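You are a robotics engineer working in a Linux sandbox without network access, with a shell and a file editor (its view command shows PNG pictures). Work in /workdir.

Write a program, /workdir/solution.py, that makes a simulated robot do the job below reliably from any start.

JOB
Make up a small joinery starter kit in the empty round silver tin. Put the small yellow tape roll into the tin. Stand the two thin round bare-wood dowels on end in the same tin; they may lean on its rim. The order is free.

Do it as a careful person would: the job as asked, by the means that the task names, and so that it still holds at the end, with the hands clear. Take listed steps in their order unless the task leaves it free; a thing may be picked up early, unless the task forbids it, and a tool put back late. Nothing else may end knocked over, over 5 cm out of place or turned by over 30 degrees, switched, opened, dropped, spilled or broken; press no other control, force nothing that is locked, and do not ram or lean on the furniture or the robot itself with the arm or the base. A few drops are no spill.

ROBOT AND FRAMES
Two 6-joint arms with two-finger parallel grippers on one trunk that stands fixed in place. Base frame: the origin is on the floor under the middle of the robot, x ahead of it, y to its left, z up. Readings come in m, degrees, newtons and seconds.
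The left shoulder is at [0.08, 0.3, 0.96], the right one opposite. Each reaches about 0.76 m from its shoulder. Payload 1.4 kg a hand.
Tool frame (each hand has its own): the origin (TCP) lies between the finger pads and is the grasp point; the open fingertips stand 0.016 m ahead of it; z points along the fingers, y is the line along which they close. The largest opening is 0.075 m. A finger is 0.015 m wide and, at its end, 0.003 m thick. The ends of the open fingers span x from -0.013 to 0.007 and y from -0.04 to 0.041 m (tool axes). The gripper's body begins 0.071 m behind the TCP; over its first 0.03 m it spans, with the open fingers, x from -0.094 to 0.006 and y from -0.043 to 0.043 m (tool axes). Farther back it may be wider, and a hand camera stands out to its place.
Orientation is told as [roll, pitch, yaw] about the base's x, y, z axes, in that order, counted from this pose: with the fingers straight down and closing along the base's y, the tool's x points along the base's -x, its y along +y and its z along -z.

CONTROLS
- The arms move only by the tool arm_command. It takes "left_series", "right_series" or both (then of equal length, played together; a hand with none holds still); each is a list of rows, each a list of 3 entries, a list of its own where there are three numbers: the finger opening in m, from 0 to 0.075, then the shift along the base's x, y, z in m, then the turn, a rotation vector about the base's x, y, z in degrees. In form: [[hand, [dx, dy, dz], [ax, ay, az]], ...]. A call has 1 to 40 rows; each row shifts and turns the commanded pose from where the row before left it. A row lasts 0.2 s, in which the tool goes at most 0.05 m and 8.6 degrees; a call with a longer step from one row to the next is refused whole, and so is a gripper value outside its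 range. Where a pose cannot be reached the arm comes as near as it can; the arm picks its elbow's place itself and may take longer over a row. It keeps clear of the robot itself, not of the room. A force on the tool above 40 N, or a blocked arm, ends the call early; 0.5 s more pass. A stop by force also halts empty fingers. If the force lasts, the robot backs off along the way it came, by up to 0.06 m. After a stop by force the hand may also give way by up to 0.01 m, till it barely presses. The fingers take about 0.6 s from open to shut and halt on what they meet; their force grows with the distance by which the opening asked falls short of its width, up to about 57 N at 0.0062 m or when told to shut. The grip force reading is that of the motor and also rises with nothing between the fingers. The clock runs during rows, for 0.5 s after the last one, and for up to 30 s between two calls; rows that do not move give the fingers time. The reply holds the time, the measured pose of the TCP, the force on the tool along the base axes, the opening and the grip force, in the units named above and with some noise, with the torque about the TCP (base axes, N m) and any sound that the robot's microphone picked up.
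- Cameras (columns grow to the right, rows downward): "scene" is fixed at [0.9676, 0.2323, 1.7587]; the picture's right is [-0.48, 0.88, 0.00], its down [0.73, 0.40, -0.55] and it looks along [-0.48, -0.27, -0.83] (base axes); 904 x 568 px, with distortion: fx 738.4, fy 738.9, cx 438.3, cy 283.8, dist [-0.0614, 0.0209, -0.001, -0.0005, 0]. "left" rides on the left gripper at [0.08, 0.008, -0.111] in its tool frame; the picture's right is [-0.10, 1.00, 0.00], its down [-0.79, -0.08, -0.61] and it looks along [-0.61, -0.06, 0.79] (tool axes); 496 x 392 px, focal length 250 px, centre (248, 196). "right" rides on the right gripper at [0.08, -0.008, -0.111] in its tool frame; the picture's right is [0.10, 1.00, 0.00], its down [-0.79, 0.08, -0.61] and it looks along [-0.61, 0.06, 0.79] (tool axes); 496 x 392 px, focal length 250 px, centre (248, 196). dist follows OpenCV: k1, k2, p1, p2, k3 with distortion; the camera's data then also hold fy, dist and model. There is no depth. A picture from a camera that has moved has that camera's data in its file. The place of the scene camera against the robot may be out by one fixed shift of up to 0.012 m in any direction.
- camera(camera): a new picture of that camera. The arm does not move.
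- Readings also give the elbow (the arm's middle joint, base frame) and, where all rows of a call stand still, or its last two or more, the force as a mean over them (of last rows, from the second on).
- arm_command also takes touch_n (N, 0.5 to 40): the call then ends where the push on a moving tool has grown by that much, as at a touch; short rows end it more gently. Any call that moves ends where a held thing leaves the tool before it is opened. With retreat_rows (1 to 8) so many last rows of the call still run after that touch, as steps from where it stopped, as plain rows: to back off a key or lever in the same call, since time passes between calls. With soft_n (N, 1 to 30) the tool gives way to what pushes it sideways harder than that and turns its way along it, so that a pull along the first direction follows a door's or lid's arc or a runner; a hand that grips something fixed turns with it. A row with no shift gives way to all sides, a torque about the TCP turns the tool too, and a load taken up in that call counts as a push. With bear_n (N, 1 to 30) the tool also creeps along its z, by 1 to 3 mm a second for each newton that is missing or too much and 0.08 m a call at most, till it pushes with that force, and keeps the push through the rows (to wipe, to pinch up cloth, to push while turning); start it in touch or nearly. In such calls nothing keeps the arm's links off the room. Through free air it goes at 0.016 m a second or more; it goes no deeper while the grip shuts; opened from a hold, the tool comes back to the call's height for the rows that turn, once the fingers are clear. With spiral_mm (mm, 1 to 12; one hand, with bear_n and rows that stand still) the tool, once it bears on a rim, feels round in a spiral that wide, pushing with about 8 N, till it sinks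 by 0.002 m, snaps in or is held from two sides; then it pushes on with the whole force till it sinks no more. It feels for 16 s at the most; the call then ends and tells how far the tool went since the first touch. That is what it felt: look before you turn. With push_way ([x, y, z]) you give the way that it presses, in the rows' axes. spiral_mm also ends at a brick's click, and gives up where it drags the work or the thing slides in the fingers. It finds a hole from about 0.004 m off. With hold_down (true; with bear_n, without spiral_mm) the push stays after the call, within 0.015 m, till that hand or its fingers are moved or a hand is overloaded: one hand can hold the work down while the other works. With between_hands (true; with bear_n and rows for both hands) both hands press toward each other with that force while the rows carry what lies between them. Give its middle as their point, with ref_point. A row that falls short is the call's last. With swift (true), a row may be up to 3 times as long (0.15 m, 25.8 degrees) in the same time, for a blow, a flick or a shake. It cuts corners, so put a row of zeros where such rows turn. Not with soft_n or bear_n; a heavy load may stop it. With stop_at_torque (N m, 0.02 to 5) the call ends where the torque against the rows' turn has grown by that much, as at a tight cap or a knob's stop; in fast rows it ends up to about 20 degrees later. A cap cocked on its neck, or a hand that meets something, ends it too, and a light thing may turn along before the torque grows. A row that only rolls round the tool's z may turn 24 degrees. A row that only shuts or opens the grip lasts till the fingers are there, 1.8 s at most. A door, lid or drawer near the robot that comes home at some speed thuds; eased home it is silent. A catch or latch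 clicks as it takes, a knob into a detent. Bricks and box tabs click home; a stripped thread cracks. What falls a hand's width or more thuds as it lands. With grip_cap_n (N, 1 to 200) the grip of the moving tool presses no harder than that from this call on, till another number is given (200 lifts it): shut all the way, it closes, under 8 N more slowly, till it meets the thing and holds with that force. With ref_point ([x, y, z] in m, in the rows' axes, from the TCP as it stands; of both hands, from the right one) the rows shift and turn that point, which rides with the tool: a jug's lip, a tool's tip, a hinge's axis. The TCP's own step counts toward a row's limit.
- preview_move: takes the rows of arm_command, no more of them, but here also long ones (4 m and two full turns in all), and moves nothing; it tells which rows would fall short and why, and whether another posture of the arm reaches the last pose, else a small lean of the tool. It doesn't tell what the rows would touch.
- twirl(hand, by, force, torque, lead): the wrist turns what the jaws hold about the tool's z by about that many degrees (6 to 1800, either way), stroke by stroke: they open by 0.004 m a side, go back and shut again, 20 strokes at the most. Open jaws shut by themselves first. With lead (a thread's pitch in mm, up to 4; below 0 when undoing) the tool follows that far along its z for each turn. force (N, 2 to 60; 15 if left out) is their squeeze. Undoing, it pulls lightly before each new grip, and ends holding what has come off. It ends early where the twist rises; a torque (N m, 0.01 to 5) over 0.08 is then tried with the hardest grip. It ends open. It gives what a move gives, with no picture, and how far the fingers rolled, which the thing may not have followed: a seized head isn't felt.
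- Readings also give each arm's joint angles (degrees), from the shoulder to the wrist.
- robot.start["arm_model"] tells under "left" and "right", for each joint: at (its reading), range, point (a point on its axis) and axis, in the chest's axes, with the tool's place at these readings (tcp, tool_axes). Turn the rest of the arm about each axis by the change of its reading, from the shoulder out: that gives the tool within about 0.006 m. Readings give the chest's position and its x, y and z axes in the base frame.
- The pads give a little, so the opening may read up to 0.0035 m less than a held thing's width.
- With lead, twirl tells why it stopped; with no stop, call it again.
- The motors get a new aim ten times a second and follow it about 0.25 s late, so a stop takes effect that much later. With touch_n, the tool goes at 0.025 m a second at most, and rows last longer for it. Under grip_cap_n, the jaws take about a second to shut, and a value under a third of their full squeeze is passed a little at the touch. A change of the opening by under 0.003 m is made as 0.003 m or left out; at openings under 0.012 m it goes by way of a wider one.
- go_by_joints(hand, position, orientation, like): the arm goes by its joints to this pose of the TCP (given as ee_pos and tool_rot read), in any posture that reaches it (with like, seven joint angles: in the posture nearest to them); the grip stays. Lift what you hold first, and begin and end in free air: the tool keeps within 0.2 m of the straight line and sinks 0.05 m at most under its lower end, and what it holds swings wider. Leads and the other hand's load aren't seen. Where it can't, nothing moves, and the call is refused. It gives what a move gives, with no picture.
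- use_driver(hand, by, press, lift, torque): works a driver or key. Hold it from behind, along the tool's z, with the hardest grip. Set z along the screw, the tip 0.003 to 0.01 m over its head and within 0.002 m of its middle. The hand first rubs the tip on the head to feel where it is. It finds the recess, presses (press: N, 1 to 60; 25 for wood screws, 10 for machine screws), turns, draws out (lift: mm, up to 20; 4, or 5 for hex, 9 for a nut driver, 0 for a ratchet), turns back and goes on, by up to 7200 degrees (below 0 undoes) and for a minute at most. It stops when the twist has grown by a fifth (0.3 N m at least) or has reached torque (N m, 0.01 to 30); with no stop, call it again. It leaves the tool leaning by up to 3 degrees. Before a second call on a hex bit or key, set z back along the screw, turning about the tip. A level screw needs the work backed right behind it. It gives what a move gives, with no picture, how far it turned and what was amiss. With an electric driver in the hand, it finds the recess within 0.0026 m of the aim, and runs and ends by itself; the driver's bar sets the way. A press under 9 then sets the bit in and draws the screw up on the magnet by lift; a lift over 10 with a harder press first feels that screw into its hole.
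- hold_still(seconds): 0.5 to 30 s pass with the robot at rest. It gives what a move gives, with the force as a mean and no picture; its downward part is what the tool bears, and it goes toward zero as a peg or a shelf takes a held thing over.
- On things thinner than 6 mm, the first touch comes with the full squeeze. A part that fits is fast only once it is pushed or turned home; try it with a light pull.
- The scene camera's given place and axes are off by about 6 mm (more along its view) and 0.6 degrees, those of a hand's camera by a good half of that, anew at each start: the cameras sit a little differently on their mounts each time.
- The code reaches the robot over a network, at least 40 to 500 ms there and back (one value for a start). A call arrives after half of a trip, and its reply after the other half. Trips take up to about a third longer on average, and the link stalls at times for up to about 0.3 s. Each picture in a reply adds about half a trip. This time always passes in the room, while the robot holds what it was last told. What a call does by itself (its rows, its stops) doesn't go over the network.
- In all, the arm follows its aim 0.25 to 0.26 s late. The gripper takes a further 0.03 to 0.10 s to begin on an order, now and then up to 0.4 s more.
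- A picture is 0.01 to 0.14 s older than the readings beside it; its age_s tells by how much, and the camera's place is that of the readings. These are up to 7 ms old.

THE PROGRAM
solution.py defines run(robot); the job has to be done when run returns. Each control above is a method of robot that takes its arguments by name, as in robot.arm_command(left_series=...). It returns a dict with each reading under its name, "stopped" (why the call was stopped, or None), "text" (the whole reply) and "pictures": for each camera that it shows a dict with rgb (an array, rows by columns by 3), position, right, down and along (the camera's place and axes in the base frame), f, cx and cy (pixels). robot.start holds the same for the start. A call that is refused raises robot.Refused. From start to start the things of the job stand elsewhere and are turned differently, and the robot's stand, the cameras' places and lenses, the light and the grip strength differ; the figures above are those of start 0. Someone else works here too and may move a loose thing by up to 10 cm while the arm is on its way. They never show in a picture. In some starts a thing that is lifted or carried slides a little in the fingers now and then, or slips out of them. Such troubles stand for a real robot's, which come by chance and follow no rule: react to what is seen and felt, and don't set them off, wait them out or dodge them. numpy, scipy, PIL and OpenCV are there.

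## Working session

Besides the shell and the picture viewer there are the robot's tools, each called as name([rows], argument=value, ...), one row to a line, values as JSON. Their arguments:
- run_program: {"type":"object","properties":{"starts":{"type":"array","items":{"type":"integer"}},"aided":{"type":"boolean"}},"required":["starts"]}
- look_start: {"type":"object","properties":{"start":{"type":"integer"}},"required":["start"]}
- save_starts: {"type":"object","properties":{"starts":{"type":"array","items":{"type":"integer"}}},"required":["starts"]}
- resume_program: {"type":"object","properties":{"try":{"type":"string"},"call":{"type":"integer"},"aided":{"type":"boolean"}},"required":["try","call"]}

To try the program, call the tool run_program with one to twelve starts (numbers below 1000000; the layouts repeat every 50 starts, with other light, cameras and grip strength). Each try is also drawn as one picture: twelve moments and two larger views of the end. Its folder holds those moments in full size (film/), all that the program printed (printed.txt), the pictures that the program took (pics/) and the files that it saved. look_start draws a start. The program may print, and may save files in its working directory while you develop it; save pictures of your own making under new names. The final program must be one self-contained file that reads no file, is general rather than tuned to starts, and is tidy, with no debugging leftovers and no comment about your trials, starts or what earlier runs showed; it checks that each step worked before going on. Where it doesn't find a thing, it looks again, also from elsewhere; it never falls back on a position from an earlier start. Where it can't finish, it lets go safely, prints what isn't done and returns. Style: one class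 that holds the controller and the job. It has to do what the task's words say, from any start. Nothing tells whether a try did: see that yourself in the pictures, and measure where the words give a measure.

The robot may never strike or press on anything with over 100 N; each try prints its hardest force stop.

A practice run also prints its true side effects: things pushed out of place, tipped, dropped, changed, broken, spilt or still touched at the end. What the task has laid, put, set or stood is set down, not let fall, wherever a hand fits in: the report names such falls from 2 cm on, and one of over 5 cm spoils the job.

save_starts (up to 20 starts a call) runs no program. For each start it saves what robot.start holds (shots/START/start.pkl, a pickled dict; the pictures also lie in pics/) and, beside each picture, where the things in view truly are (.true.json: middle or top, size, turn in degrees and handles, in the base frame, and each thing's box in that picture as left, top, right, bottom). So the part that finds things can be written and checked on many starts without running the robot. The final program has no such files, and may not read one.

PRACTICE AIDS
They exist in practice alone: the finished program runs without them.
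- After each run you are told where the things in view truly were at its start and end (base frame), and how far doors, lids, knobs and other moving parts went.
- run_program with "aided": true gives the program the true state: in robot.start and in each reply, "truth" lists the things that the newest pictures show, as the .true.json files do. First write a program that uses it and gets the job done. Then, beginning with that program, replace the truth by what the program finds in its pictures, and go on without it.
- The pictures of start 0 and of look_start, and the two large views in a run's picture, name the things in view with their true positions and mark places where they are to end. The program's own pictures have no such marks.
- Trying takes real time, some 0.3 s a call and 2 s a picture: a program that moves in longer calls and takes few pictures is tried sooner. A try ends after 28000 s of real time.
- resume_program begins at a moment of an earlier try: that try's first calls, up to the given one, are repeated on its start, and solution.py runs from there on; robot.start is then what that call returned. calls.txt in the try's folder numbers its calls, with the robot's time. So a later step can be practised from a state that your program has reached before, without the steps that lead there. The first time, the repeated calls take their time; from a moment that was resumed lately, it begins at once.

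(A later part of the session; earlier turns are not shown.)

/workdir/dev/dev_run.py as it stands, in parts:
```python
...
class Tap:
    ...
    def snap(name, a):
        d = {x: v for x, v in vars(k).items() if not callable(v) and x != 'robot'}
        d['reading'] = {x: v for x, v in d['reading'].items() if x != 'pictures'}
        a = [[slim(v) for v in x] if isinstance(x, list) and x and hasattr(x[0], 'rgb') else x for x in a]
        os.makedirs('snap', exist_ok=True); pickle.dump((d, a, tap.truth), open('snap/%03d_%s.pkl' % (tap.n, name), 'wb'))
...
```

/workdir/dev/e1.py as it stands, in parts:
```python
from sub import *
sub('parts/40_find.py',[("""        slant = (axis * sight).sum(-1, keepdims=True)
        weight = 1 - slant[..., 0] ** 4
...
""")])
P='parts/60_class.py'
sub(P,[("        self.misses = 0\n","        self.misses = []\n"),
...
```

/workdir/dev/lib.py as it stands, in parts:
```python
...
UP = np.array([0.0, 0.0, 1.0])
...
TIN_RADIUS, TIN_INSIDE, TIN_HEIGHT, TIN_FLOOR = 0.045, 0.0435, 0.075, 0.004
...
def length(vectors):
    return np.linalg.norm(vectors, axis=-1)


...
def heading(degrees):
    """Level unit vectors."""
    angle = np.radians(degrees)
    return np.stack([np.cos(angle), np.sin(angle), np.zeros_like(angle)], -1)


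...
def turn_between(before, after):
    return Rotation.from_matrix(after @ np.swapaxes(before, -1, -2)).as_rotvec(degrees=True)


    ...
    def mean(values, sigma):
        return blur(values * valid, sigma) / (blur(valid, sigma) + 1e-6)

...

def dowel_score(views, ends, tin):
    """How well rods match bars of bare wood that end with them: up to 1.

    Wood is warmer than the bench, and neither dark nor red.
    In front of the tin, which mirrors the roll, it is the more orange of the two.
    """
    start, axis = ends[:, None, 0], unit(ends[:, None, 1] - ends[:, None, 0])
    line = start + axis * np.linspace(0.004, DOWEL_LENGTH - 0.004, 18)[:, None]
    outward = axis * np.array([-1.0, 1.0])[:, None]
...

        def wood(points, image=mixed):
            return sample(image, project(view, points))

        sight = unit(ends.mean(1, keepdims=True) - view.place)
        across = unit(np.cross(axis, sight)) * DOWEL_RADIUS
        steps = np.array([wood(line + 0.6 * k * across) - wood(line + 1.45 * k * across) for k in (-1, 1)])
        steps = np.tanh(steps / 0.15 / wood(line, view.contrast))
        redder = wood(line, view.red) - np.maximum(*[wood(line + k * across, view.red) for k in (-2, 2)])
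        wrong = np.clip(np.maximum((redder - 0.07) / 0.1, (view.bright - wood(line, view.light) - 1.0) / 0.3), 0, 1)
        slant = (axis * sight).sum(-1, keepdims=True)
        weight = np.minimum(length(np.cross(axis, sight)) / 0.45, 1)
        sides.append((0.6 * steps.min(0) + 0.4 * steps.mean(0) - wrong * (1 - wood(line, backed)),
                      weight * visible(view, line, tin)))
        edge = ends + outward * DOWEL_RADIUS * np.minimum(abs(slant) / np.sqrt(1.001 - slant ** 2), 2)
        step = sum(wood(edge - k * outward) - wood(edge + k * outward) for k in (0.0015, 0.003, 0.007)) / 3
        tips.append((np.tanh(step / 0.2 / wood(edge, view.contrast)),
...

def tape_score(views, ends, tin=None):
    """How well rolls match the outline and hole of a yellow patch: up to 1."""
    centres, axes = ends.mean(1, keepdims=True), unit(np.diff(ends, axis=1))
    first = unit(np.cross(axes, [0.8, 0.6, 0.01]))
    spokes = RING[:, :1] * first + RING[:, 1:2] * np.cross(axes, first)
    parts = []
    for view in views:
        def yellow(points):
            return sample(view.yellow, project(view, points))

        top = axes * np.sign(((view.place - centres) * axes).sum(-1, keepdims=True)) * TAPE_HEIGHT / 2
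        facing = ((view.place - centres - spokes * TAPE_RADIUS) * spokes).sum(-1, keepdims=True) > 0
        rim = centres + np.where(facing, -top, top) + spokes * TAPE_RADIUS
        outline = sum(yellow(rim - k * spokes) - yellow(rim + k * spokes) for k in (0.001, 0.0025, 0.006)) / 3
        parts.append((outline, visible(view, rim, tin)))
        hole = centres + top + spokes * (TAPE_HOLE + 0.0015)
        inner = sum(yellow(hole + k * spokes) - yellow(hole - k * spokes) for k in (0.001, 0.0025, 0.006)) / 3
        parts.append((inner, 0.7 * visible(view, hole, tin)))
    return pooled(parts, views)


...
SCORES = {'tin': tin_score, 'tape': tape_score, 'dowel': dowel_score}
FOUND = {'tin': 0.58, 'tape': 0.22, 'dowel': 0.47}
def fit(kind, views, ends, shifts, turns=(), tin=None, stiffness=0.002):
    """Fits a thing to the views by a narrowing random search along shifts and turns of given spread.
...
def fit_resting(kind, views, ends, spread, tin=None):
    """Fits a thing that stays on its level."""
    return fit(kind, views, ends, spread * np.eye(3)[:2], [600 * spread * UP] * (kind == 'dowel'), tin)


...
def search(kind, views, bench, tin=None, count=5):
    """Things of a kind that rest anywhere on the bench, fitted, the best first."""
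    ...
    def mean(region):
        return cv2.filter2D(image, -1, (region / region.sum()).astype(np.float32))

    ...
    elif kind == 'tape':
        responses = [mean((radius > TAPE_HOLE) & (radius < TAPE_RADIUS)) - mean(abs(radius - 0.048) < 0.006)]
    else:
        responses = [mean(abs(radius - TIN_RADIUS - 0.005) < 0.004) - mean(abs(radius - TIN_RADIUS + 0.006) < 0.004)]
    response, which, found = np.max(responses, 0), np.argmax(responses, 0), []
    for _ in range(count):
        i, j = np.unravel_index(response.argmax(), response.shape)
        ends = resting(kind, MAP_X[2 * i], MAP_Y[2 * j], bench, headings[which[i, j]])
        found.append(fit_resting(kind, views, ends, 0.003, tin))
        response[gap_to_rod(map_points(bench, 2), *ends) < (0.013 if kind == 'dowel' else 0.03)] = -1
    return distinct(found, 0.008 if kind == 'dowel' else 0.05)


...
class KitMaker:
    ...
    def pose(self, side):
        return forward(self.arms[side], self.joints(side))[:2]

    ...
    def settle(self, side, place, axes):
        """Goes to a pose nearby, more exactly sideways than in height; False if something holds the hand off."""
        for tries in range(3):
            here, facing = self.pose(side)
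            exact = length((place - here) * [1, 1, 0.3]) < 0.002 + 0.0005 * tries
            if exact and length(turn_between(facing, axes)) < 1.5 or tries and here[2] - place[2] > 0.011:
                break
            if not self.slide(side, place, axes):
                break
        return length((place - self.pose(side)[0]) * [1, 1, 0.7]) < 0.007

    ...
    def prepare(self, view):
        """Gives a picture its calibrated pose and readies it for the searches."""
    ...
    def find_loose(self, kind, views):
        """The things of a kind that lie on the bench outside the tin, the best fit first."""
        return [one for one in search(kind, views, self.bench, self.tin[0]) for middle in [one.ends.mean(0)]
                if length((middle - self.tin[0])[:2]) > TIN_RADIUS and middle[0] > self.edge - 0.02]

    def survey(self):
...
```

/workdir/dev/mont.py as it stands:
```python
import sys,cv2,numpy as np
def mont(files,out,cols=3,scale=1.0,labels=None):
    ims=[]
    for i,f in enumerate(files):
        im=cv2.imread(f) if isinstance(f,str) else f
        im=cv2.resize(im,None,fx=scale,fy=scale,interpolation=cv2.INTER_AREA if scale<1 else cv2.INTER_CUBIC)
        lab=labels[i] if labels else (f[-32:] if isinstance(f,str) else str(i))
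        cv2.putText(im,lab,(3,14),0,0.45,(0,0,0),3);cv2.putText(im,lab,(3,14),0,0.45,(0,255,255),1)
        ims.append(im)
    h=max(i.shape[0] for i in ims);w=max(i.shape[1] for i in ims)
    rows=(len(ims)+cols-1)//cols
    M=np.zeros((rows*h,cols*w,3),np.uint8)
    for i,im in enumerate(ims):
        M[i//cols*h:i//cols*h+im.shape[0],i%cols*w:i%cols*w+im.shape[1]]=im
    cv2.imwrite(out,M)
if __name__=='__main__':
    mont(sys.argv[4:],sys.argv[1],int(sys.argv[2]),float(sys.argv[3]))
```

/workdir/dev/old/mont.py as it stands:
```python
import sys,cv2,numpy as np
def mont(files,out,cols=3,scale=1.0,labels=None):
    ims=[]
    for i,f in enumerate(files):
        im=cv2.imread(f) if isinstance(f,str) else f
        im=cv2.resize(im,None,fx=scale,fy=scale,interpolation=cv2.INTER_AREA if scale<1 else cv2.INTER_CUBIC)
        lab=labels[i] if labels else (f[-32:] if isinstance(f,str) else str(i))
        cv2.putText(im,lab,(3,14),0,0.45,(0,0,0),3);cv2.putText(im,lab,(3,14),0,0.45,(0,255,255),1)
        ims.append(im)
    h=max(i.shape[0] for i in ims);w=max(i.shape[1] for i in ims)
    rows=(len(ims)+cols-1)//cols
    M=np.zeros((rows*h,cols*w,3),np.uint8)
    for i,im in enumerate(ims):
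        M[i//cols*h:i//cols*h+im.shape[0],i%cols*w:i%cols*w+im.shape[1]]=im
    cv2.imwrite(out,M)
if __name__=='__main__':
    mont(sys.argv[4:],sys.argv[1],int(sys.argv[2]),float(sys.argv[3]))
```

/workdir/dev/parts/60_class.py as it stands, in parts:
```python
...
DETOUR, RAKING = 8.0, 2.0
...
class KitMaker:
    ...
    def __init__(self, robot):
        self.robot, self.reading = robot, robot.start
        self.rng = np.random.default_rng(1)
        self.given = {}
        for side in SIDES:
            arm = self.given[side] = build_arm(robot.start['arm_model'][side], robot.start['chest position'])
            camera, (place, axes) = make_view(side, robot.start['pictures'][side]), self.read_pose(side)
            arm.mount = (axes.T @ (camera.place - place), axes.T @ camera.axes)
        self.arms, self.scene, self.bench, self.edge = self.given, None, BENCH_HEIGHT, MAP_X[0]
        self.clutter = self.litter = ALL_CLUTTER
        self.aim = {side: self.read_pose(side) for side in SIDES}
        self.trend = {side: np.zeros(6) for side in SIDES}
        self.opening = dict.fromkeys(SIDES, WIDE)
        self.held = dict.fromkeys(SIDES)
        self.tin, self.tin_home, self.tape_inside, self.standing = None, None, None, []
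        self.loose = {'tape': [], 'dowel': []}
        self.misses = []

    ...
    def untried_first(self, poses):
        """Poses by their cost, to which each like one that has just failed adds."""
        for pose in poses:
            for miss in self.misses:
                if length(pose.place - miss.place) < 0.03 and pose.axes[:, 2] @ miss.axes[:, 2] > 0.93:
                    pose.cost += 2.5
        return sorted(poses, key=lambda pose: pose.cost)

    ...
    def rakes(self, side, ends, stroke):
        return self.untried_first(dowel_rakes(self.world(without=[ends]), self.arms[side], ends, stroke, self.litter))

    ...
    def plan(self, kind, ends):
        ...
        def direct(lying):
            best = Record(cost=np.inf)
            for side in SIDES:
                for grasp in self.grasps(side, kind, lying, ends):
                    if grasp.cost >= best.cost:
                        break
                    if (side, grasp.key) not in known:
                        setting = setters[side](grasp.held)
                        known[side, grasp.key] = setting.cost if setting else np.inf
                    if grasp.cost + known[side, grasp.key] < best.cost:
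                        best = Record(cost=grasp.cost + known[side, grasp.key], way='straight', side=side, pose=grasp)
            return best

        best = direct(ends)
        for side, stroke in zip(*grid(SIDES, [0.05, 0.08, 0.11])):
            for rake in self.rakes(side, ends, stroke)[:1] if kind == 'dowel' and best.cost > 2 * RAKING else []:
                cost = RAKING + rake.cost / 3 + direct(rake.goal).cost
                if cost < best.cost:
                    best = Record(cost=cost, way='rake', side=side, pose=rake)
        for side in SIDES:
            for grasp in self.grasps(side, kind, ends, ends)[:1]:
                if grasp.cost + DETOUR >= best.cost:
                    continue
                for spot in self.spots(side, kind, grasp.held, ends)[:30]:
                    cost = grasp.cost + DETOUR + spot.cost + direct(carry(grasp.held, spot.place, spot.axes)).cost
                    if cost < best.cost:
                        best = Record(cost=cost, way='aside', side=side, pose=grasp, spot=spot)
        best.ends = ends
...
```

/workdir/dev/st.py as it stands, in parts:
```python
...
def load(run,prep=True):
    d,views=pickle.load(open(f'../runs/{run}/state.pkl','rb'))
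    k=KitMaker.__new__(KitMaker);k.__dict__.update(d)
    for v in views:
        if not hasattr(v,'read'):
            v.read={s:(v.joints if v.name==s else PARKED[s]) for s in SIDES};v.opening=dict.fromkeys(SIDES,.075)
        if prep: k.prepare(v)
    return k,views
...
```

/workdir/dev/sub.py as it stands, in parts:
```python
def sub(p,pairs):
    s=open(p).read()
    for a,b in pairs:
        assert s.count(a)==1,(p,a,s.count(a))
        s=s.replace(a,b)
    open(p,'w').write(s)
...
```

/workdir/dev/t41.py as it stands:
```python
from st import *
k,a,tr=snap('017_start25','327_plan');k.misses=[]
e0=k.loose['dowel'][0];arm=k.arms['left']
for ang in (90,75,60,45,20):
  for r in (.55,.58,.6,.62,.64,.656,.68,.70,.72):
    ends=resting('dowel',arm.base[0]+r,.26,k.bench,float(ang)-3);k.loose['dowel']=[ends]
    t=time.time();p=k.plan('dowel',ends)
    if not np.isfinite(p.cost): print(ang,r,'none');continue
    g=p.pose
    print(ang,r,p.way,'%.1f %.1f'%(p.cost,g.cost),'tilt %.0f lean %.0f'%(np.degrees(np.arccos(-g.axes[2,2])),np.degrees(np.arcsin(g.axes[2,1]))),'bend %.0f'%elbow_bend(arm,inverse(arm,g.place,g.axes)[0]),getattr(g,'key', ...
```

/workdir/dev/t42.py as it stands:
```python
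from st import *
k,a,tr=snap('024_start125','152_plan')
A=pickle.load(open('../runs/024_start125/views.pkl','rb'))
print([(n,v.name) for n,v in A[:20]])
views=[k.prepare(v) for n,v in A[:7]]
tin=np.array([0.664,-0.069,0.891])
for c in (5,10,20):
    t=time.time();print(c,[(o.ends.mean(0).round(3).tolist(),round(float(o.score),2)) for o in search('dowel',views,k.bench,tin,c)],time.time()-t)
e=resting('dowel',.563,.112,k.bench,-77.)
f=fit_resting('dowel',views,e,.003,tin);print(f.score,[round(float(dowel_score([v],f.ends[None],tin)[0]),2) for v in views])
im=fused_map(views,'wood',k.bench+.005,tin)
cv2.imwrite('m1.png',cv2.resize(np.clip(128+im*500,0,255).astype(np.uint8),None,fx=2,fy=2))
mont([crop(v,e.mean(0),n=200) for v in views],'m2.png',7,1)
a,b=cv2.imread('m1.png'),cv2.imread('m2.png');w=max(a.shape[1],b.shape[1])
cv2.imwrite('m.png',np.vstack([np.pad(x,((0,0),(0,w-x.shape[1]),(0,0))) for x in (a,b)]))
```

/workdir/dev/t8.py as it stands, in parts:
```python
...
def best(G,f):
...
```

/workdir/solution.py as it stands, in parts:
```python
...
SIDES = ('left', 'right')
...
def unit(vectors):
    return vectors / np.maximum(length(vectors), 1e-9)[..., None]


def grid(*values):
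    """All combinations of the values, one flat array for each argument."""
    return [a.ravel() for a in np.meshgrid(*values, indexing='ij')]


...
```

```bash
cd /workdir/dev; cp lib.py lib_prev.py; python3 - <<'E'
from sub import *
sub('parts/40_find.py',[("""        found.append(fit_resting(kind, views, ends, 0.003, tin))
""","""        shifts = heading(headings[which[i, j]] + np.array([0.0, 90.0])) * [[0.012], [0.003]]
        rough = fit(kind, views, ends, shifts, [2 * UP], tin).ends if kind == 'dowel' else ends
        found.append(fit_resting(kind, views, rough, 0.003, tin))
""")])
sub('parts/60_class.py',[("""        return [one for one in search(kind, views, self.bench, self.tin[0]) for middle in [one.ends.mean(0)]
                if length((middle - self.tin[0])[:2]) > TIN_RADIUS and middle[0] > self.edge - 0.02]
""","""        return [one for one in search(kind, views, self.bench, self.tin[0])
                if length((one.ends.mean(0) - self.tin[0])[:2]) > TIN_RADIUS and one.ends[:, 0].max() > self.edge + 0.01]
"""),
("""        for tries in range(3):
            here, facing = self.pose(side)
            exact = length((place - here) * [1, 1, 0.3]) < 0.002 + 0.0005 * tries
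            if exact and length(turn_between(facing, axes)) < 1.5 or tries and here[2] - place[2] > 0.011:
                break
""","""        heights = [0.0]
        for tries in range(3):
            here, facing = self.pose(side)
            heights.append(here[2] - place[2])
            exact = length((place - here) * [1, 1, 0.3]) < 0.002 + 0.0005 * tries
            if exact and length(turn_between(facing, axes)) < 1.5 or min(heights[-2:]) > 0.011:
                break
""")])
E
./build.sh dev_run.py; cat > t44.py <<'E'
from st import *
import lib,lib_prev,glob,os,sys,re
for run in sorted(glob.glob('../runs/024_*')+glob.glob('../runs/015_*')+glob.glob('../runs/014_*'))[int(sys.argv[1])::2]:
    name=os.path.basename(run)
    if not os.path.exists(run+'/views.pkl'): continue
    A=pickle.load(open(run+'/views.pkl','rb'))
    fs=sorted(glob.glob(run+'/snap/*_tin_goal.pkl'))
    ss=[int(os.path.basename(f)[:3]) for f in sorted(glob.glob(run+'/snap/*_survey.pkl'))]
    for f in fs:
        n=int(os.path.basename(f)[:3]);s=max(x for x in ss if x<n)
        k,a,tr=snap(name,os.path.basename(f)[:-4])
        views=[k.prepare(v) for m,v in A if m>s][:7]
        res=[]
        for L in (lib_prev,lib):
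            res.append([(o.ends.mean(0)[:2].round(3).tolist(),round(float(o.score),2)) for o in L.search('dowel',views,k.bench,k.tin[0]) if length((o.ends.mean(0)-k.tin[0])[:2])>TIN_RADIUS and o.ends[:,0].max()>k.edge+.01])
        same=len(res[0])==len(res[1])==len(k.loose['dowel']) and all(abs(a[1]-b[1])<.04 for a,b in zip(*res))
        print(name,n,len(k.loose['dowel']),'ok' if same else res,flush=True)
        for v in views:
            for key in ('light','red','yellow','warmth','wood','orange','contrast','free'): delattr(v,key)
E
(OMP_NUM_THREADS=1 timeout 560 python3 t44.py 0 > o1.txt 2>&1 &) ; OMP_NUM_THREADS=1 timeout 560 python3 t44.py 1 > o2.txt 2>&1; sleep 10; cat o1.txt o2.txt | grep -c ok; cat o1.txt o2.txt | grep -v ok
```

```text
123
014_start53 428 2 [[([0.684, 0.001], 0.88), ([0.617, 0.184], 0.87)], [([0.684, 0.002], 0.88), ([0.617, 0.184], 0.87), ([0.587, -0.443], 0.48)]]
024_start125 119 2 [[([0.724, 0.266], 0.97)], [([0.724, 0.266], 0.97), ([0.562, 0.113], 0.66)]]
024_start125 475 1 [[], []]
024_start60 142 2 [[([0.486, 0.199], 0.98), ([0.588, 0.113], 0.94)], [([0.486, 0.2], 0.98), ([0.588, 0.113], 0.94), ([0.433, -0.515], 0.5)]]
024_start60 202 1 [[([0.589, 0.115], 0.96)], [([0.589, 0.115], 0.96), ([0.442, -0.518], 0.5)]]
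014_start55 308 1 [[([0.636, 0.232], 0.87), ([0.508, 0.072], 0.63)], [([0.636, 0.232], 0.87), ([0.508, 0.072], 0.64)]]
015_start55 175 2 [[([0.638, 0.231], 0.91), ([0.507, 0.073], 0.67), ([0.547, -0.406], 0.49)], [([0.636, 0.231], 0.92), ([0.507, 0.073], 0.67)]]
024_start104 260 0 [[([0.839, 0.22], 0.48)], [([0.839, 0.22], 0.48)]]
024_start75 260 2 [[([0.726, 0.262], 0.97), ([0.624, 0.144], 0.96), ([0.583, -0.464], 0.5)], [([0.726, 0.262], 0.97), ([0.624, 0.144], 0.96), ([0.583, -0.464], 0.5)]]
```

```bash
cd /workdir/dev; cat > t45.py <<'E'
from st import *
import lib,glob,os,sys,re
lib.FOUND['dowel']=0.3
src=open('lib.py').read();i=src.index('def dowel_score');j=src.index('def tape_score')
code=src[i:j].replace("redder = wood(line, view.red) - np.maximum(*[wood(line + k * across, view.red) for k in (-2, 2)])",
 "reds = np.array([wood(line + k * across, view.red) for k in (-2, 2, -0.6, 0, 0.6)]); redder = reds[2:].max(0) - reds[:2].max(0)").replace('def dowel_score','def score2')
exec(code,vars(lib))
old=lib.dowel_score
for run in sorted(glob.glob('../runs/024_*')+glob.glob('../runs/015_*')+glob.glob('../runs/014_*'))[int(sys.argv[1])::2]:
    name=os.path.basename(run)
    if not os.path.exists(run+'/views.pkl'): continue
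    A=pickle.load(open(run+'/views.pkl','rb'))
    fs=sorted(glob.glob(run+'/snap/*_tin_goal.pkl'))
    ss=[int(os.path.basename(f)[:3]) for f in sorted(glob.glob(run+'/snap/*_survey.pkl'))]
    for f in fs[:4]:
        n=int(os.path.basename(f)[:3]);s=max(x for x in ss if x<n)
        k,a,tr=snap(name,os.path.basename(f)[:-4])
        views=[k.prepare(v) for m,v in A if m>s][:7]
        for tag,fn in (('old',old),('new',lib.score2)):
            lib.SCORES['dowel']=fn
            for o in lib.search('dowel',views,k.bench,k.tin[0]):
                if length((o.ends.mean(0)-k.tin[0])[:2])>TIN_RADIUS and o.ends[:,0].max()>k.edge+.01:
                    true=any(length(o.ends.mean(0)-e.mean(0))<.01 for e in k.loose['dowel'])
                    print(tag,'true' if true else 'pencil' if o.ends[0,1]<-.33 and o.ends[0,0]<k.edge+.11 else 'other','%.2f'%o.score,name,n,o.ends.mean(0)[:2].round(3),flush=True)
        for v in views:
            for key in ('light','red','yellow','warmth','wood','orange','contrast','free'): delattr(v,key)
E
(OMP_NUM_THREADS=1 timeout 560 python3 t45.py 0 > o1.txt 2>&1 &) ; OMP_NUM_THREADS=1 timeout 560 python3 t45.py 1 > o2.txt 2>&1; sleep 15; for t in old new; do echo $t; cat o1.txt o2.txt | grep -c "^$t true"; cat o1.txt o2.txt | grep "^$t true" | sort -k3 -n | head -6; for c in pencil other; do cat o1.txt o2.txt | grep "^$t $c" | sort -k3 -nr | head -6; done; done
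```

```text
old
148
old true 0.54 014_start55 110 [0.508 0.072]
old true 0.57 015_start55 81 [0.509 0.073]
old true 0.59 015_start105 228 [0.504 0.072]
old true 0.60 014_start55 144 [0.508 0.069]
old true 0.65 015_start55 220 [0.51  0.068]
old true 0.65 024_start75 225 [0.562 0.107]
old pencil 0.50 024_start60 202 [ 0.442 -0.518]
old pencil 0.50 024_start60 142 [ 0.433 -0.515]
old pencil 0.45 015_start53 113 [ 0.588 -0.443]
old pencil 0.44 014_start53 112 [ 0.588 -0.463]
old pencil 0.43 024_start125 152 [ 0.595 -0.461]
old pencil 0.43 014_start18 205 [ 0.413 -0.577]
old other 0.64 014_start55 308 [0.508 0.072]
old other 0.48 024_start104 260 [0.839 0.22 ]
old other 0.46 024_start60 142 [0.888 0.21 ]
old other 0.42 024_start104 79 [0.893 0.269]
old other 0.41 015_start54 78 [0.609 0.157]
old other 0.40 015_start54 265 [0.89  0.261]
new
148
new true 0.54 014_start55 110 [0.508 0.072]
new true 0.57 015_start55 81 [0.509 0.073]
new true 0.59 015_start105 228 [0.504 0.072]
new true 0.60 014_start55 144 [0.508 0.069]
new true 0.65 015_start55 220 [0.51  0.068]
new true 0.65 024_start75 225 [0.562 0.107]
new pencil 0.38 015_start57 217 [ 0.414 -0.544]
new pencil 0.37 014_start18 205 [ 0.41  -0.567]
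new pencil 0.35 015_start57 217 [ 0.447 -0.464]
new pencil 0.34 014_start19 285 [ 0.448 -0.419]
new pencil 0.34 014_start16 159 [ 0.448 -0.417]
new pencil 0.33 024_start104 260 [ 0.452 -0.461]
new other 0.64 014_start55 308 [0.508 0.072]
new other 0.48 024_start104 260 [0.839 0.22 ]
new other 0.46 024_start60 142 [0.888 0.21 ]
new other 0.42 024_start104 79 [0.893 0.269]
new other 0.41 015_start54 78 [0.609 0.157]
new other 0.40 015_start54 265 [0.89  0.261]
```

```bash
cd /workdir/dev; python3 - <<'E'
from sub import *
sub('parts/40_find.py',[("""        redder = wood(line, view.red) - np.maximum(*[wood(line + k * across, view.red) for k in (-2, 2)])
""","""        reds = np.array([wood(line + k * across, view.red) for k in (-0.6, 0, 0.6, -2, 2)])
        redder = reds[:3].max(0) - reds[3:].max(0)
"""),
("""        shifts = heading(headings[which[i, j]] + np.array([0.0, 90.0])) * [[0.012], [0.003]]
        rough = fit(kind, views, ends, shifts, [2 * UP], tin).ends if kind == 'dowel' else ends
        found.append(fit_resting(kind, views, rough, 0.003, tin))
""","""        rough = ends
        if kind == 'dowel':
            along = unit(ends[1] - ends[0])
            rough = fit(kind, views, ends, [0.012 * along, 0.003 * np.cross(along, UP)], [2 * UP], tin).ends
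        found.append(fit_resting(kind, views, rough, 0.003, tin))
""")])
sub('parts/60_class.py',[("""        return [one for one in search(kind, views, self.bench, self.tin[0])
                if length((one.ends.mean(0) - self.tin[0])[:2]) > TIN_RADIUS and one.ends[:, 0].max() > self.edge + 0.01]
""","""        fits = [one for one in search(kind, views, self.bench, self.tin[0]) if one.ends[:, 0].max() > self.edge + 0.01]
        return [one for one in fits if length((one.ends.mean(0) - self.tin[0])[:2]) > TIN_RADIUS]
"""),
("""        for side, stroke in zip(*grid(SIDES, [0.05, 0.08, 0.11])):
            for rake in self.rakes(side, ends, stroke)[:1] if kind == 'dowel' and best.cost > 2 * RAKING else []:
""","""        strokes = [0.05, 0.08, 0.11] if kind == 'dowel' and best.cost > 2 * RAKING else []
        for side, stroke in zip(*grid(SIDES, strokes)):
            for rake in self.rakes(side, ends, stroke)[:1]:
"""),
("""                    best = Record(cost=cost, way='rake', side=side, pose=rake)
""","""                    best = Record(cost=cost, way='rake', side=str(side), pose=rake)
"""),
('"""Poses by their cost, to which each like one that has just failed adds."""','"""Poses in the order of their cost; those like one that has just failed come later."""'),
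])
sub('parts/60_class.py',[("""        for side, stroke in zip(*grid(SIDES, strokes)):
            for rake in self.rakes(side, ends, stroke)[:1]:
""","""        for side in SIDES:
            for rake in [rake for stroke in strokes for rake in self.rakes(side, ends, stroke)[:1]]:
"""),("side=str(side)","side=side")])
E
./build.sh; awk 'length>120{print FILENAME": "FNR": "length}' ../solution.py; python3 -m pyflakes ../solution.py 2>/dev/null; grep -n "open(\|pickle\|print(" ../solution.py; OMP_NUM_THREADS=1 python3 t41.py | head -9; OMP_NUM_THREADS=1 python3 t42.py | tail -4; diff final_v1.py ../solution.py; cp ../solution.py final_v2.py; rm -rf parts_v3; cp -r parts parts_v3
```

```text
1655:            print('Stopped:', error)
1660:            print('Not done: the tin is not back in its place.')
1662:            print('Not done: the tape roll is not in the tin.')
1664:            print(f'Not done: {len(self.standing)} of the 2 dowels stand in the tin.')
90 0.55 straight 4.2 2.6 tilt 16 lean -14 bend 25 [0.    8.    0.115]  t 1.4
90 0.58 rake 5.3 1.3 tilt 38 lean 0 bend 33 None [-0.08   0.004 -0.   ] t 1.6
90 0.6 rake 5.2 1.7 tilt 42 lean 0 bend 32 None [-0.11   0.006 -0.   ] t 1.8
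90 0.62 rake 6.2 2.4 tilt 46 lean 0 bend 31 None [-0.11   0.006 -0.   ] t 1.8
90 0.64 rake 6.9 3.5 tilt 44 lean -44 bend 31 None [-0.11   0.006 -0.   ] t 1.8
90 0.656 rake 8.5 4.0 tilt 48 lean -48 bend 31 None [-0.11   0.006 -0.   ] t 1.9
90 0.68 rake 9.6 5.0 tilt 54 lean -54 bend 29 None [-0.11   0.006 -0.   ] t 1.8
90 0.7 rake 13.6 6.3 tilt 58 lean -58 bend 26 None [-0.11   0.006 -0.   ] t 1.7
90 0.72 rake 18.6 8.3 tilt 64 lean -64 bend 24 None [-0.11   0.006 -0.   ] t 1.6
5 [([0.724, 0.266, 0.896], 0.97), ([0.562, 0.112, 0.896], 0.66)] 2.593982219696045
10 [([0.724, 0.266, 0.896], 0.97), ([0.562, 0.112, 0.896], 0.66)] 4.201709032058716
20 [([0.724, 0.266, 0.896], 0.97), ([0.562, 0.112, 0.896], 0.66)] 7.226214647293091
0.6559470457410571 [0.67, 0.0, 0.75, 0.98, 0.29, 0.75, 0.61]
148a149,154
> def elbow_bend(arm, joints):
>     """Degrees from the stretched elbow."""
>     upper, fore = np.degrees(np.arctan2(arm.links[1:3, 2], arm.links[1:3, 0]))
>     return joints[..., 2] + upper - fore
> 
> 
150c156
<     """Degrees to the nearest joint limit or to the stretched elbow, by the true and the read angles."""
---
>     """Degrees to the nearest joint limit or to the end of the reach, by the true and the read angles."""
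152,154c158
<     bend = both[..., 2] + np.degrees(np.arctan2(arm.links[1][2], arm.links[1][0])
<                                      - np.arctan2(arm.links[2][2], arm.links[2][0]))
<     return np.minimum(np.minimum(both - arm.low, arm.high - both).min(-1), bend - 12.0).min(0)
---
>     return np.minimum(np.minimum(both - arm.low, arm.high - both).min(-1), elbow_bend(arm, both) - 12.0).min(0)
445c449,450
<         redder = wood(line, view.red) - np.maximum(*[wood(line + k * across, view.red) for k in (-2, 2)])
---
>         reds = np.array([wood(line + k * across, view.red) for k in (-0.6, 0, 0.6, -2, 2)])
>         redder = reds[:3].max(0) - reds[3:].max(0)
573c578,582
<         found.append(fit_resting(kind, views, ends, 0.003, tin))
---
>         rough = ends
>         if kind == 'dowel':
>             along = unit(ends[1] - ends[0])
>             rough = fit(kind, views, ends, [0.012 * along, 0.003 * np.cross(along, UP)], [2 * UP], tin).ends
>         found.append(fit_resting(kind, views, rough, 0.003, tin))
927a937,963
> def dowel_rakes(world, arm, ends, stroke, litter):
>     """Poses with the fingertips on the bench behind a dowel and a free way to roll it toward the arm by a stroke.
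> 
>     A hand that is rolled about its fingers can lie flatter and so reaches farther.
>     """
>     middle, outward = ends.mean(0), unit(np.cross(ends[1] - ends[0], UP))
>     outward = outward * np.sign(outward @ (middle - arm.base))
>     way = np.linspace(0, -stroke * outward, 6)[:, None]
>     swept = np.linspace(*ends, 8) + way
>     free = np.minimum(np.minimum(gaps(world, swept), read_map(litter, swept)), swept[..., 0] - world.edge - 0.02)
>     if free.min() < min(free[0].min(), 0.02):
>         return []
>     pitch, roll, beyond = grid(np.arange(20.0, 65, 2), np.arange(-90.0, 91, 30), np.arange(0.01, 0.026, 0.003))
>     axes = hand_axes(np.degrees(np.arctan2(outward[1], outward[0])), 0.0, pitch) @ about(2, roll)
>     hand = hand_balls(OPENING['dowel'])
>     tips = hand[hand[:, 2] > 0.015, :3] @ np.swapaxes(axes, 1, 2)
>     tip = tips[np.arange(len(tips)), tips[..., 2].argmin(-1)]
>     place = middle + (beyond - tip @ outward)[:, None] * outward - (DOWEL_RADIUS + tip[:, 2:]) * UP
>     joints, room = inverse(arm, place + way, axes)
>     clear = (room.min(0) > 2) & (clearance(world, arm, joints, hand, floor=-1.0).min(0) > 0.008)
>     cost = ((pitch - 20) / 20) ** 2 + abs(roll) / 60 + 12 * shortfall(beyond, 0.025)
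>     rakes = ranked(world, arm, place, axes, np.where(clear, cost, np.inf), hand, 100)
>     for rake in rakes:
>         rake.stroke, rake.goal = -stroke * outward, ends - (stroke - 0.01) * outward
>     return rakes
> 
> 
1017c1053
< DETOUR = 8.0
---
> DETOUR, RAKING = 8.0, 2.0
1077a1114
>         A nearly stretched elbow is moved slowly, as its torque then reads as a great force.
1085c1122,1124
<             effort = np.maximum(length(fine[:, :3]) / 0.035, length(fine[:, 3:]) / 6) / pace
---
>             bend = np.maximum(elbow_bend(self.given[side], joints), 15.0)
>             effort = np.max([length(fine[:, :3]) / 0.035, length(fine[:, 3:]) / 6,
>                              abs(np.diff(bend)) / (bend[1:] / 18) ** 3], axis=0) / pace
1113a1153
>         heights = [0.0]
1115a1156
>             heights.append(here[2] - place[2])
1117c1158
<             if exact and length(turn_between(facing, axes)) < 1.5 or tries and here[2] - place[2] > 0.011:
---
>             if exact and length(turn_between(facing, axes)) < 1.5 or min(heights[-2:]) > 0.011:
1286,1287c1327,1328
<         return [one for one in search(kind, views, self.bench, self.tin[0]) for middle in [one.ends.mean(0)]
<                 if length((middle - self.tin[0])[:2]) > TIN_RADIUS and middle[0] > self.edge - 0.02]
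---
>         fits = [one for one in search(kind, views, self.bench, self.tin[0]) if one.ends[:, 0].max() > self.edge + 0.01]
>         return [one for one in fits if length((one.ends.mean(0) - self.tin[0])[:2]) > TIN_RADIUS]
1324a1366,1373
>     def untried_first(self, poses):
>         """Poses in the order of their cost; those like one that has just failed come later."""
>         for pose in poses:
>             for miss in self.misses:
>                 if length(pose.place - miss.place) < 0.03 and pose.axes[:, 2] @ miss.axes[:, 2] > 0.93:
>                     pose.cost += 2.5
>         return sorted(poses, key=lambda pose: pose.cost)
> 
1326d1374
<         """Ways to take a thing, the best first; those like one that has just failed come later."""
1329,1333c1377,1380
<         for grasp in grasps:
<             for miss in self.misses:
<                 if length(grasp.place - miss.place) < 0.03 and grasp.axes[:, 2] @ miss.axes[:, 2] > 0.93:
<                     grasp.cost += 2.5
<         return sorted(grasps, key=lambda grasp: grasp.cost)
---
>         return self.untried_first(grasps)
> 
>     def rakes(self, side, ends, stroke):
>         return self.untried_first(dowel_rakes(self.world(without=[ends]), self.arms[side], ends, stroke, self.litter))
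1339c1386
<         """The best way to take a thing: straight to the tin, or to a handier place on the bench first."""
---
>         """The best way to bring a thing to the tin: straight, or raked nearer or laid at a handier place first."""
1352c1399
<                         best = Record(cost=grasp.cost + known[side, grasp.key], side=side, grasp=grasp, aside=None)
---
>                         best = Record(cost=grasp.cost + known[side, grasp.key], way='straight', side=side, pose=grasp)
1355a1403,1408
>         strokes = [0.05, 0.08, 0.11] if kind == 'dowel' and best.cost > 2 * RAKING else []
>         for side in SIDES:
>             for rake in [rake for stroke in strokes for rake in self.rakes(side, ends, stroke)[:1]]:
>                 cost = RAKING + rake.cost / 3 + direct(rake.goal).cost
>                 if cost < best.cost:
>                     best = Record(cost=cost, way='rake', side=side, pose=rake)
1363,1364c1416,1417
<                         best = Record(cost=cost, side=side, grasp=grasp, aside=spot)
<         best.kind, best.ends = kind, ends
---
>                         best = Record(cost=cost, way='aside', side=side, pose=grasp, spot=spot)
>         best.ends = ends
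1399,1400c1452,1453
<     def approach(self, side, kind, grasp):
<         """Brings the open hand over a grasp and gives its view; None if it is not there or the tin was moved."""
---
>     def approach(self, side, kind, pose):
>         """Brings the open hand over a pose and looks; gives no views if it is not there or the tin was moved."""
1402,1405c1455,1466
<         if not self.hover(side, grasp):
<             return None
<         views = self.look('scene', side)
<         return None if self.tin_moved(views) else views[-1:]
---
>         if not self.hover(side, pose):
>             return []
>         views = self.look(side, 'scene')
>         return [] if self.tin_moved(views) else views
> 
>     def confirm(self, kind, ends, views):
>         """The ends of a thing by the first view that shows it about where it was, or None."""
>         for view in views:
>             now = fit_resting(kind, [view], ends, 0.003, self.tin[0])
>             if now.found and length(now.ends - ends).max() < 0.012:
>                 return now.ends
>         return None
1409,1417c1470,1477
<         views, seen = self.approach(side, kind, grasp), ends
<         for high in (True, False):
<             now = views and fit_resting(kind, views, seen, 0.003, self.tin[0])
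<             if not now or not now.found or length(now.ends - seen).max() > 0.012:
<                 break
<             grasp, seen = moved_with(grasp, seen, now.ends), now.ends
<             if high:
<                 views = self.settle(side, *raised(grasp, 0.03)) and self.look(side)
<             elif self.lower(side, grasp, [0.03], press=0.003 if kind == 'dowel' else 0.0):
---
>         high = self.confirm(kind, ends, self.approach(side, kind, grasp))
>         if high is None:
>             return False
>         grasp = moved_with(grasp, ends, high)
>         low = self.confirm(kind, high, self.look(side, 'scene')) if self.settle(side, *raised(grasp, 0.03)) else None
>         if low is not None:
>             grasp = moved_with(grasp, high, low)
>             if self.lower(side, grasp, [0.03], press=0.003 if kind == 'dowel' else 0.0):
1423,1424c1483
<         if views is not None:
<             self.lift(side, grasp)
---
>         self.lift(side, grasp)
1426a1486,1494
>     def rake(self, side, ends, pose):
>         """Sets the fingertips on the bench behind a dowel and rolls it nearer."""
>         if self.confirm('dowel', ends, self.approach(side, 'dowel', pose)) is None:
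>             return
>         if self.lower(side, pose, [0.03], press=0.004):
>             pose = Record(**{**vars(pose), 'place': pose.place + pose.stroke, 'pivot': pose.pivot + pose.stroke})
>             self.slide(side, pose.place - 0.004 * UP, pose.axes, pace=0.15)
>         self.lift(side, pose)
> 
1558,1560c1626,1630
<         self.misses.append(plan.grasp)
<         if self.take(plan.side, kind, plan.ends, plan.grasp):
<             if not plan.aside:
---
>         self.misses.append(plan.pose)
>         if plan.way == 'rake':
>             self.rake(plan.side, plan.ends, plan.pose)
>         elif self.take(plan.side, kind, plan.ends, plan.pose):
>             if plan.way == 'straight':
1562c1632
<             if plan.aside or not self.holds(plan.side):
---
>             if plan.way == 'aside' or not self.holds(plan.side):
1564c1634
<             self.lay_down(plan.side, plan.aside)
---
>             self.lay_down(plan.side, plan.spot if plan.way == 'aside' else None)
```

run_program(starts=[30,31,32,33,34,35,36,37,38,39])

```text
start 30: the program ran to its end; ended at 739 s after 266 calls; force stops 0; side effects: none; picture: runs/025_start30/film.png
truly, at the start (base frame, m): insulating tape middle [0.637, -0.288, 0.889], turned -146.0 degrees; scrap tin middle [0.524, -0.014, 0.918], turned -93.0 degrees; beech dowel middle [0.531, 0.223, 0.885], turned 125.0 degrees; beech dowel middle [0.609, 0.014, 0.885], turned 84.0 degrees; pencil middle [0.545, -0.4, 0.884], turned -90.0 degrees; blast gate middle [0.519, 0.58, 0.64], slid to 0.0 (shut 0.0, open 0.07); meter switch middle [0.795, -0.309, 0.91], slid to 0.0 (shut 0.0, open 0.012); moisture meter middle [0.795, -0.356, 0.893], turned -90.0 degrees
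truly, at the end (base frame, m): insulating tape middle [0.521, -0.021, 0.893], turned -90.0 degrees; scrap tin middle [0.525, -0.014, 0.918], turned -94.0 degrees; beech dowel middle [0.537, -0.041, 0.945], turned 122.0 degrees; beech dowel middle [0.506, 0.011, 0.943], turned -179.0 degrees; pencil middle [0.545, -0.4, 0.884], turned -90.0 degrees
truly, parts that move: blast gate slides from 0 (shut) to 70 (open) mm: 0 at the start, 0 to 0 on the way, 0 at the end; meter switch slides from 0 (shut) to 12 (open) mm: 0 at the start, 0 to 0 on the way, 0 at the end

start 31: the program ran to its end; ended at 989 s after 381 calls; force stops 0; side effects: none; picture: runs/025_start31/film.png
truly, at the start (base frame, m): insulating tape middle [0.45, -0.152, 0.889], turned 50.0 degrees; scrap tin middle [0.574, 0.045, 0.918], turned -80.0 degrees; beech dowel middle [0.565, 0.308, 0.885], turned -29.0 degrees; beech dowel middle [0.447, 0.199, 0.885], turned 74.0 degrees; pencil middle [0.445, -0.4, 0.884], turned -90.0 degrees; blast gate middle [0.419, 0.58, 0.64], slid to 0.0 (shut 0.0, open 0.07)
truly, at the end (base frame, m): insulating tape middle [0.581, 0.043, 0.893], turned -171.0 degrees; scrap tin middle [0.574, 0.04, 0.918], turned -79.0 degrees; beech dowel middle [0.552, 0.064, 0.944], turned -103.0 degrees; beech dowel middle [0.585, 0.015, 0.943], turned -79.0 degrees; pencil middle [0.445, -0.4, 0.884], turned -90.0 degrees
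truly, parts that move: blast gate slides from 0 (shut) to 70 (open) mm: 0 at the start, 0 to 0 on the way, 0 at the end; fence lock turns from 0 (shut) to 90 (open) degrees: 0 at the start, 0 to 0 on the way, 0 at the end; sanding disc turns from 0 (shut) to 360 (open) degrees: 0 at the start, 0 to 0 on the way, 0 at the end; sander fence slides from 0 (shut) to 60 (open) mm: 0 at the start, 0 to 0 on the way, 0 at the end; meter switch slides from 0 (shut) to 12 (open) mm: 0 at the start, 0 to 0 on the way, 0 at the end

start 32: the program ran to its end; ended at 727 s after 262 calls; force stops 0; side effects: none; picture: runs/025_start32/film.png
truly, at the start (base frame, m): insulating tape middle [0.456, -0.169, 0.889], turned -179.0 degrees; scrap tin middle [0.535, 0.015, 0.918], turned 116.0 degrees; beech dowel middle [0.513, 0.266, 0.885], turned -173.0 degrees; beech dowel middle [0.422, 0.197, 0.885], turned 89.0 degrees; pencil middle [0.445, -0.35, 0.884], turned -90.0 degrees; moisture meter middle [0.695, -0.306, 0.893], turned -90.0 degrees; meter switch middle [0.695, -0.259, 0.91], slid to 0.0 (shut 0.0, open 0.012); blast gate middle [0.419, 0.63, 0.64], slid to 0.0 (shut 0.0, open 0.07)
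truly, at the end (base frame, m): insulating tape middle [0.53, 0.012, 0.893], turned -105.0 degrees; scrap tin middle [0.536, 0.016, 0.918], turned 116.0 degrees; beech dowel middle [0.518, 0.044, 0.947], turned -180.0 degrees; beech dowel middle [0.56, 0.021, 0.941], turned -166.0 degrees; pencil middle [0.445, -0.35, 0.884], turned -90.0 degrees
truly, parts that move: meter switch slides from 0 (shut) to 12 (open) mm: 0 at the start, 0 to 0 on the way, 0 at the end; blast gate slides from 0 (shut) to 70 (open) mm: 0 at the start, 0 to 0 on the way, 0 at the end; sanding disc turns from 0 (shut) to 360 (open) degrees: 0 at the start, 0 to 0 on the way, 0 at the end

start 33: the program ran to its end; ended at 785 s after 274 calls; force stops 0; side effects: none; picture: runs/025_start33/film.png
truly, at the start (base frame, m): insulating tape middle [0.487, -0.145, 0.889], turned -45.0 degrees; scrap tin middle [0.473, 0.062, 0.918], turned -57.0 degrees; beech dowel middle [0.41, 0.26, 0.885], turned 115.0 degrees; beech dowel middle [0.57, 0.16, 0.885], turned 6.0 degrees; pencil middle [0.445, -0.35, 0.884], turned -90.0 degrees; blast gate middle [0.419, 0.63, 0.64], slid to 0.0 (shut 0.0, open 0.07)
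truly, at the end (base frame, m): insulating tape middle [0.473, 0.064, 0.893], turned 26.0 degrees; scrap tin middle [0.472, 0.061, 0.918], turned -57.0 degrees; beech dowel middle [0.499, 0.069, 0.944], turned -167.0 degrees; beech dowel middle [0.436, 0.062, 0.949], turned -64.0 degrees; pencil middle [0.445, -0.35, 0.884], turned -90.0 degrees
truly, parts that move: blast gate slides from 0 (shut) to 70 (open) mm: 0 at the start, 0 to 0 on the way, 0 at the end; sanding disc turns from 0 (shut) to 360 (open) degrees: 0 at the start, 0 to 0 on the way, 0 at the end; meter switch slides from 0 (shut) to 12 (open) mm: 0 at the start, 0 to 0 on the way, 0 at the end

start 34: the program ran to its end; ended at 769 s after 293 calls; force stops 0; side effects: none; picture: runs/025_start34/film.png
truly, at the start (base frame, m): insulating tape middle [0.566, -0.313, 0.889], turned -81.0 degrees; scrap tin middle [0.514, 0.012, 0.918], turned -130.0 degrees; beech dowel middle [0.43, 0.264, 0.885], turned -127.0 degrees; beech dowel middle [0.563, 0.147, 0.885], turned 42.0 degrees; pencil middle [0.445, -0.4, 0.884], turned -90.0 degrees; blast gate middle [0.419, 0.58, 0.64], slid to 0.0 (shut 0.0, open 0.07); meter switch middle [0.695, -0.309, 0.91], slid to 0.0 (shut 0.0, open 0.012); moisture meter middle [0.695, -0.356, 0.893], turned -90.0 degrees
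truly, at the end (base frame, m): insulating tape middle [0.513, 0.005, 0.893], turned 50.0 degrees; scrap tin middle [0.514, 0.012, 0.918], turned -130.0 degrees; beech dowel middle [0.541, 0.012, 0.943], turned -165.0 degrees; beech dowel middle [0.491, 0.035, 0.945], turned 10.0 degrees; pencil middle [0.445, -0.4, 0.884], turned -90.0 degrees
truly, parts that move: blast gate slides from 0 (shut) to 70 (open) mm: 0 at the start, 0 to 0 on the way, 0 at the end; meter switch slides from 0 (shut) to 12 (open) mm: 0 at the start, 0 to 0 on the way, 0 at the end; sanding disc turns from 0 (shut) to 360 (open) degrees: 0 at the start, 0 to 0 on the way, 0 at the end

start 35: the program ran to its end; ended at 799 s after 280 calls; force stops 0; side effects: none; picture: runs/025_start35/film.png
truly, at the start (base frame, m): insulating tape middle [0.555, -0.263, 0.889], turned 37.0 degrees; scrap tin middle [0.433, -0.15, 0.918], turned -175.0 degrees; beech dowel middle [0.475, 0.257, 0.885], turned 119.0 degrees; beech dowel middle [0.409, 0.054, 0.885], turned 116.0 degrees; pencil middle [0.445, -0.45, 0.884], turned -90.0 degrees; blast gate middle [0.419, 0.53, 0.64], slid to 0.0 (shut 0.0, open 0.07); meter switch middle [0.695, -0.359, 0.91], slid to 0.0 (shut 0.0, open 0.012); moisture meter middle [0.695, -0.406, 0.893], turned -90.0 degrees
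truly, at the end (base frame, m): scrap tin middle [0.432, -0.154, 0.918], turned -173.0 degrees; beech dowel middle [0.459, -0.15, 0.943], turned -177.0 degrees; beech dowel middle [0.456, -0.18, 0.948], turned -166.0 degrees; pencil middle [0.445, -0.45, 0.884], turned -90.0 degrees
truly, parts that move: blast gate slides from 0 (shut) to 70 (open) mm: 0 at the start, 0 to 0 on the way, 0 at the end; meter switch slides from 0 (shut) to 12 (open) mm: 0 at the start, 0 to 0 on the way, 0 at the end; sanding disc turns from 0 (shut) to 360 (open) degrees: 0 at the start, 0 to 0 on the way, 0 at the end; fence lock turns from 0 (shut) to 90 (open) degrees: 0 at the start, 0 to 0 on the way, 0 at the end; sander fence slides from 0 (shut) to 60 (open) mm: 0 at the start, 0 to 0 on the way, 0 at the end

start 36: the program ran to its end; ended at 676 s after 271 calls; force stops 0; side effects: none; picture: runs/025_start36/film.png
truly, at the start (base frame, m): insulating tape middle [0.603, -0.141, 0.889], turned 22.0 degrees; scrap tin middle [0.524, 0.052, 0.918], turned 105.0 degrees; beech dowel middle [0.458, 0.347, 0.885], turned -153.0 degrees; beech dowel middle [0.521, 0.209, 0.885], turned 1.0 degrees; pencil middle [0.445, -0.35, 0.884], turned -90.0 degrees; moisture meter middle [0.695, -0.306, 0.893], turned -90.0 degrees; meter switch middle [0.695, -0.259, 0.91], slid to 0.0 (shut 0.0, open 0.012); blast gate middle [0.419, 0.63, 0.64], slid to 0.0 (shut 0.0, open 0.07)
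truly, at the end (base frame, m): insulating tape middle [0.525, 0.056, 0.893], turned -43.0 degrees; scrap tin middle [0.526, 0.051, 0.918], turned 106.0 degrees; beech dowel middle [0.551, 0.065, 0.944], turned -153.0 degrees; beech dowel middle [0.494, 0.037, 0.948], turned -36.0 degrees; pencil middle [0.445, -0.35, 0.884], turned -90.0 degrees
truly, parts that move: meter switch slides from 0 (shut) to 12 (open) mm: 0 at the start, 0 to 0 on the way, 0 at the end; blast gate slides from 0 (shut) to 70 (open) mm: 0 at the start, 0 to 0 on the way, 0 at the end

start 37: the program ran to its end; ended at 699 s after 269 calls; force stops 0; side effects: none; picture: runs/025_start37/film.png
truly, at the start (base frame, m): insulating tape middle [0.459, -0.288, 0.889], turned 115.0 degrees; scrap tin middle [0.466, -0.046, 0.918], turned -122.0 degrees; beech dowel middle [0.432, 0.326, 0.885], turned 33.0 degrees; beech dowel middle [0.549, 0.121, 0.885], turned 123.0 degrees; pencil middle [0.395, -0.4, 0.884], turned -90.0 degrees; meter switch middle [0.645, -0.309, 0.91], slid to 0.0 (shut 0.0, open 0.012); moisture meter middle [0.645, -0.356, 0.893], turned -90.0 degrees; blast gate middle [0.369, 0.58, 0.64], slid to 0.0 (shut 0.0, open 0.07)
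truly, at the end (base frame, m): insulating tape middle [0.466, -0.051, 0.893], turned 169.0 degrees; scrap tin middle [0.466, -0.044, 0.918], turned -121.0 degrees; beech dowel middle [0.493, -0.048, 0.944], turned 5.0 degrees; beech dowel middle [0.437, -0.031, 0.944], turned -150.0 degrees; pencil middle [0.395, -0.4, 0.884], turned -90.0 degrees
truly, parts that move: meter switch slides from 0 (shut) to 12 (open) mm: 0 at the start, 0 to 0 on the way, 0 at the end; blast gate slides from 0 (shut) to 70 (open) mm: 0 at the start, 0 to 0 on the way, 0 at the end; sanding disc turns from 0 (shut) to 360 (open) degrees: 0 at the start, 0 to 0 on the way, 0 at the end; sander fence slides from 0 (shut) to 60 (open) mm: 0 at the start, 0 to 0 on the way, 0 at the end

start 38: the program ran to its end; ended at 720 s after 272 calls; force stops 0; side effects: none; picture: runs/025_start38/film.png
truly, at the start (base frame, m): insulating tape middle [0.517, -0.322, 0.889], turned 68.0 degrees; scrap tin middle [0.583, -0.158, 0.918], turned 94.0 degrees; beech dowel middle [0.478, 0.232, 0.885], turned -90.0 degrees; beech dowel middle [0.478, -0.063, 0.885], turned -12.0 degrees; pencil middle [0.445, -0.5, 0.884], turned -90.0 degrees; blast gate middle [0.419, 0.48, 0.64], slid to 0.0 (shut 0.0, open 0.07); moisture meter middle [0.695, -0.456, 0.893], turned -90.0 degrees
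truly, at the end (base frame, m): insulating tape middle [0.588, -0.16, 0.893], turned 129.0 degrees; scrap tin middle [0.583, -0.158, 0.918], turned 94.0 degrees; beech dowel middle [0.604, -0.138, 0.944], turned -124.0 degrees; beech dowel middle [0.549, -0.163, 0.947], turned 67.0 degrees; pencil middle [0.445, -0.5, 0.884], turned -90.0 degrees
truly, parts that move: blast gate slides from 0 (shut) to 70 (open) mm: 0 at the start, 0 to 0 on the way, 0 at the end; fence lock turns from 0 (shut) to 90 (open) degrees: 0 at the start, 0 to 0 on the way, 0 at the end; sander fence slides from 0 (shut) to 60 (open) mm: 0 at the start, 0 to 0 on the way, 0 at the end; sanding disc turns from 0 (shut) to 360 (open) degrees: 0 at the start, 0 to 0 on the way, 0 at the end; meter switch slides from 0 (shut) to 12 (open) mm: 0 at the start, 0 to 0 on the way, 0 at the end

start 39: the program ran to its end; ended at 804 s after 306 calls; force stops 0; side effects: none; picture: runs/025_start39/film.png
truly, at the start (base frame, m): insulating tape middle [0.588, -0.196, 0.889], turned 165.0 degrees; scrap tin middle [0.578, -0.085, 0.918], turned -168.0 degrees; beech dowel middle [0.472, 0.237, 0.885], turned 106.0 degrees; beech dowel middle [0.565, 0.044, 0.885], turned 161.0 degrees; pencil middle [0.445, -0.45, 0.884], turned -90.0 degrees; blast gate middle [0.419, 0.53, 0.64], slid to 0.0 (shut 0.0, open 0.07)
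truly, at the end (base frame, m): insulating tape middle [0.579, -0.084, 0.893], turned -93.0 degrees; scrap tin middle [0.576, -0.084, 0.918], turned -169.0 degrees; beech dowel middle [0.59, -0.059, 0.944], turned -116.0 degrees; beech dowel middle [0.543, -0.098, 0.95], turned -95.0 degrees; pencil middle [0.445, -0.45, 0.884], turned -90.0 degrees
truly, parts that move: blast gate slides from 0 (shut) to 70 (open) mm: 0 at the start, 0 to 0 on the way, 0 at the end; fence lock turns from 0 (shut) to 90 (open) degrees: 0 at the start, 0 to 0 on the way, 0 at the end; sander fence slides from 0 (shut) to 60 (open) mm: 0 at the start, 0 to 0 on the way, 0 at the end; sanding disc turns from 0 (shut) to 360 (open) degrees: 0 at the start, 0 to 0 on the way, 0 at the end; meter switch slides from 0 (shut) to 12 (open) mm: 0 at the start, 0 to 0 on the way, 0 at the end
```

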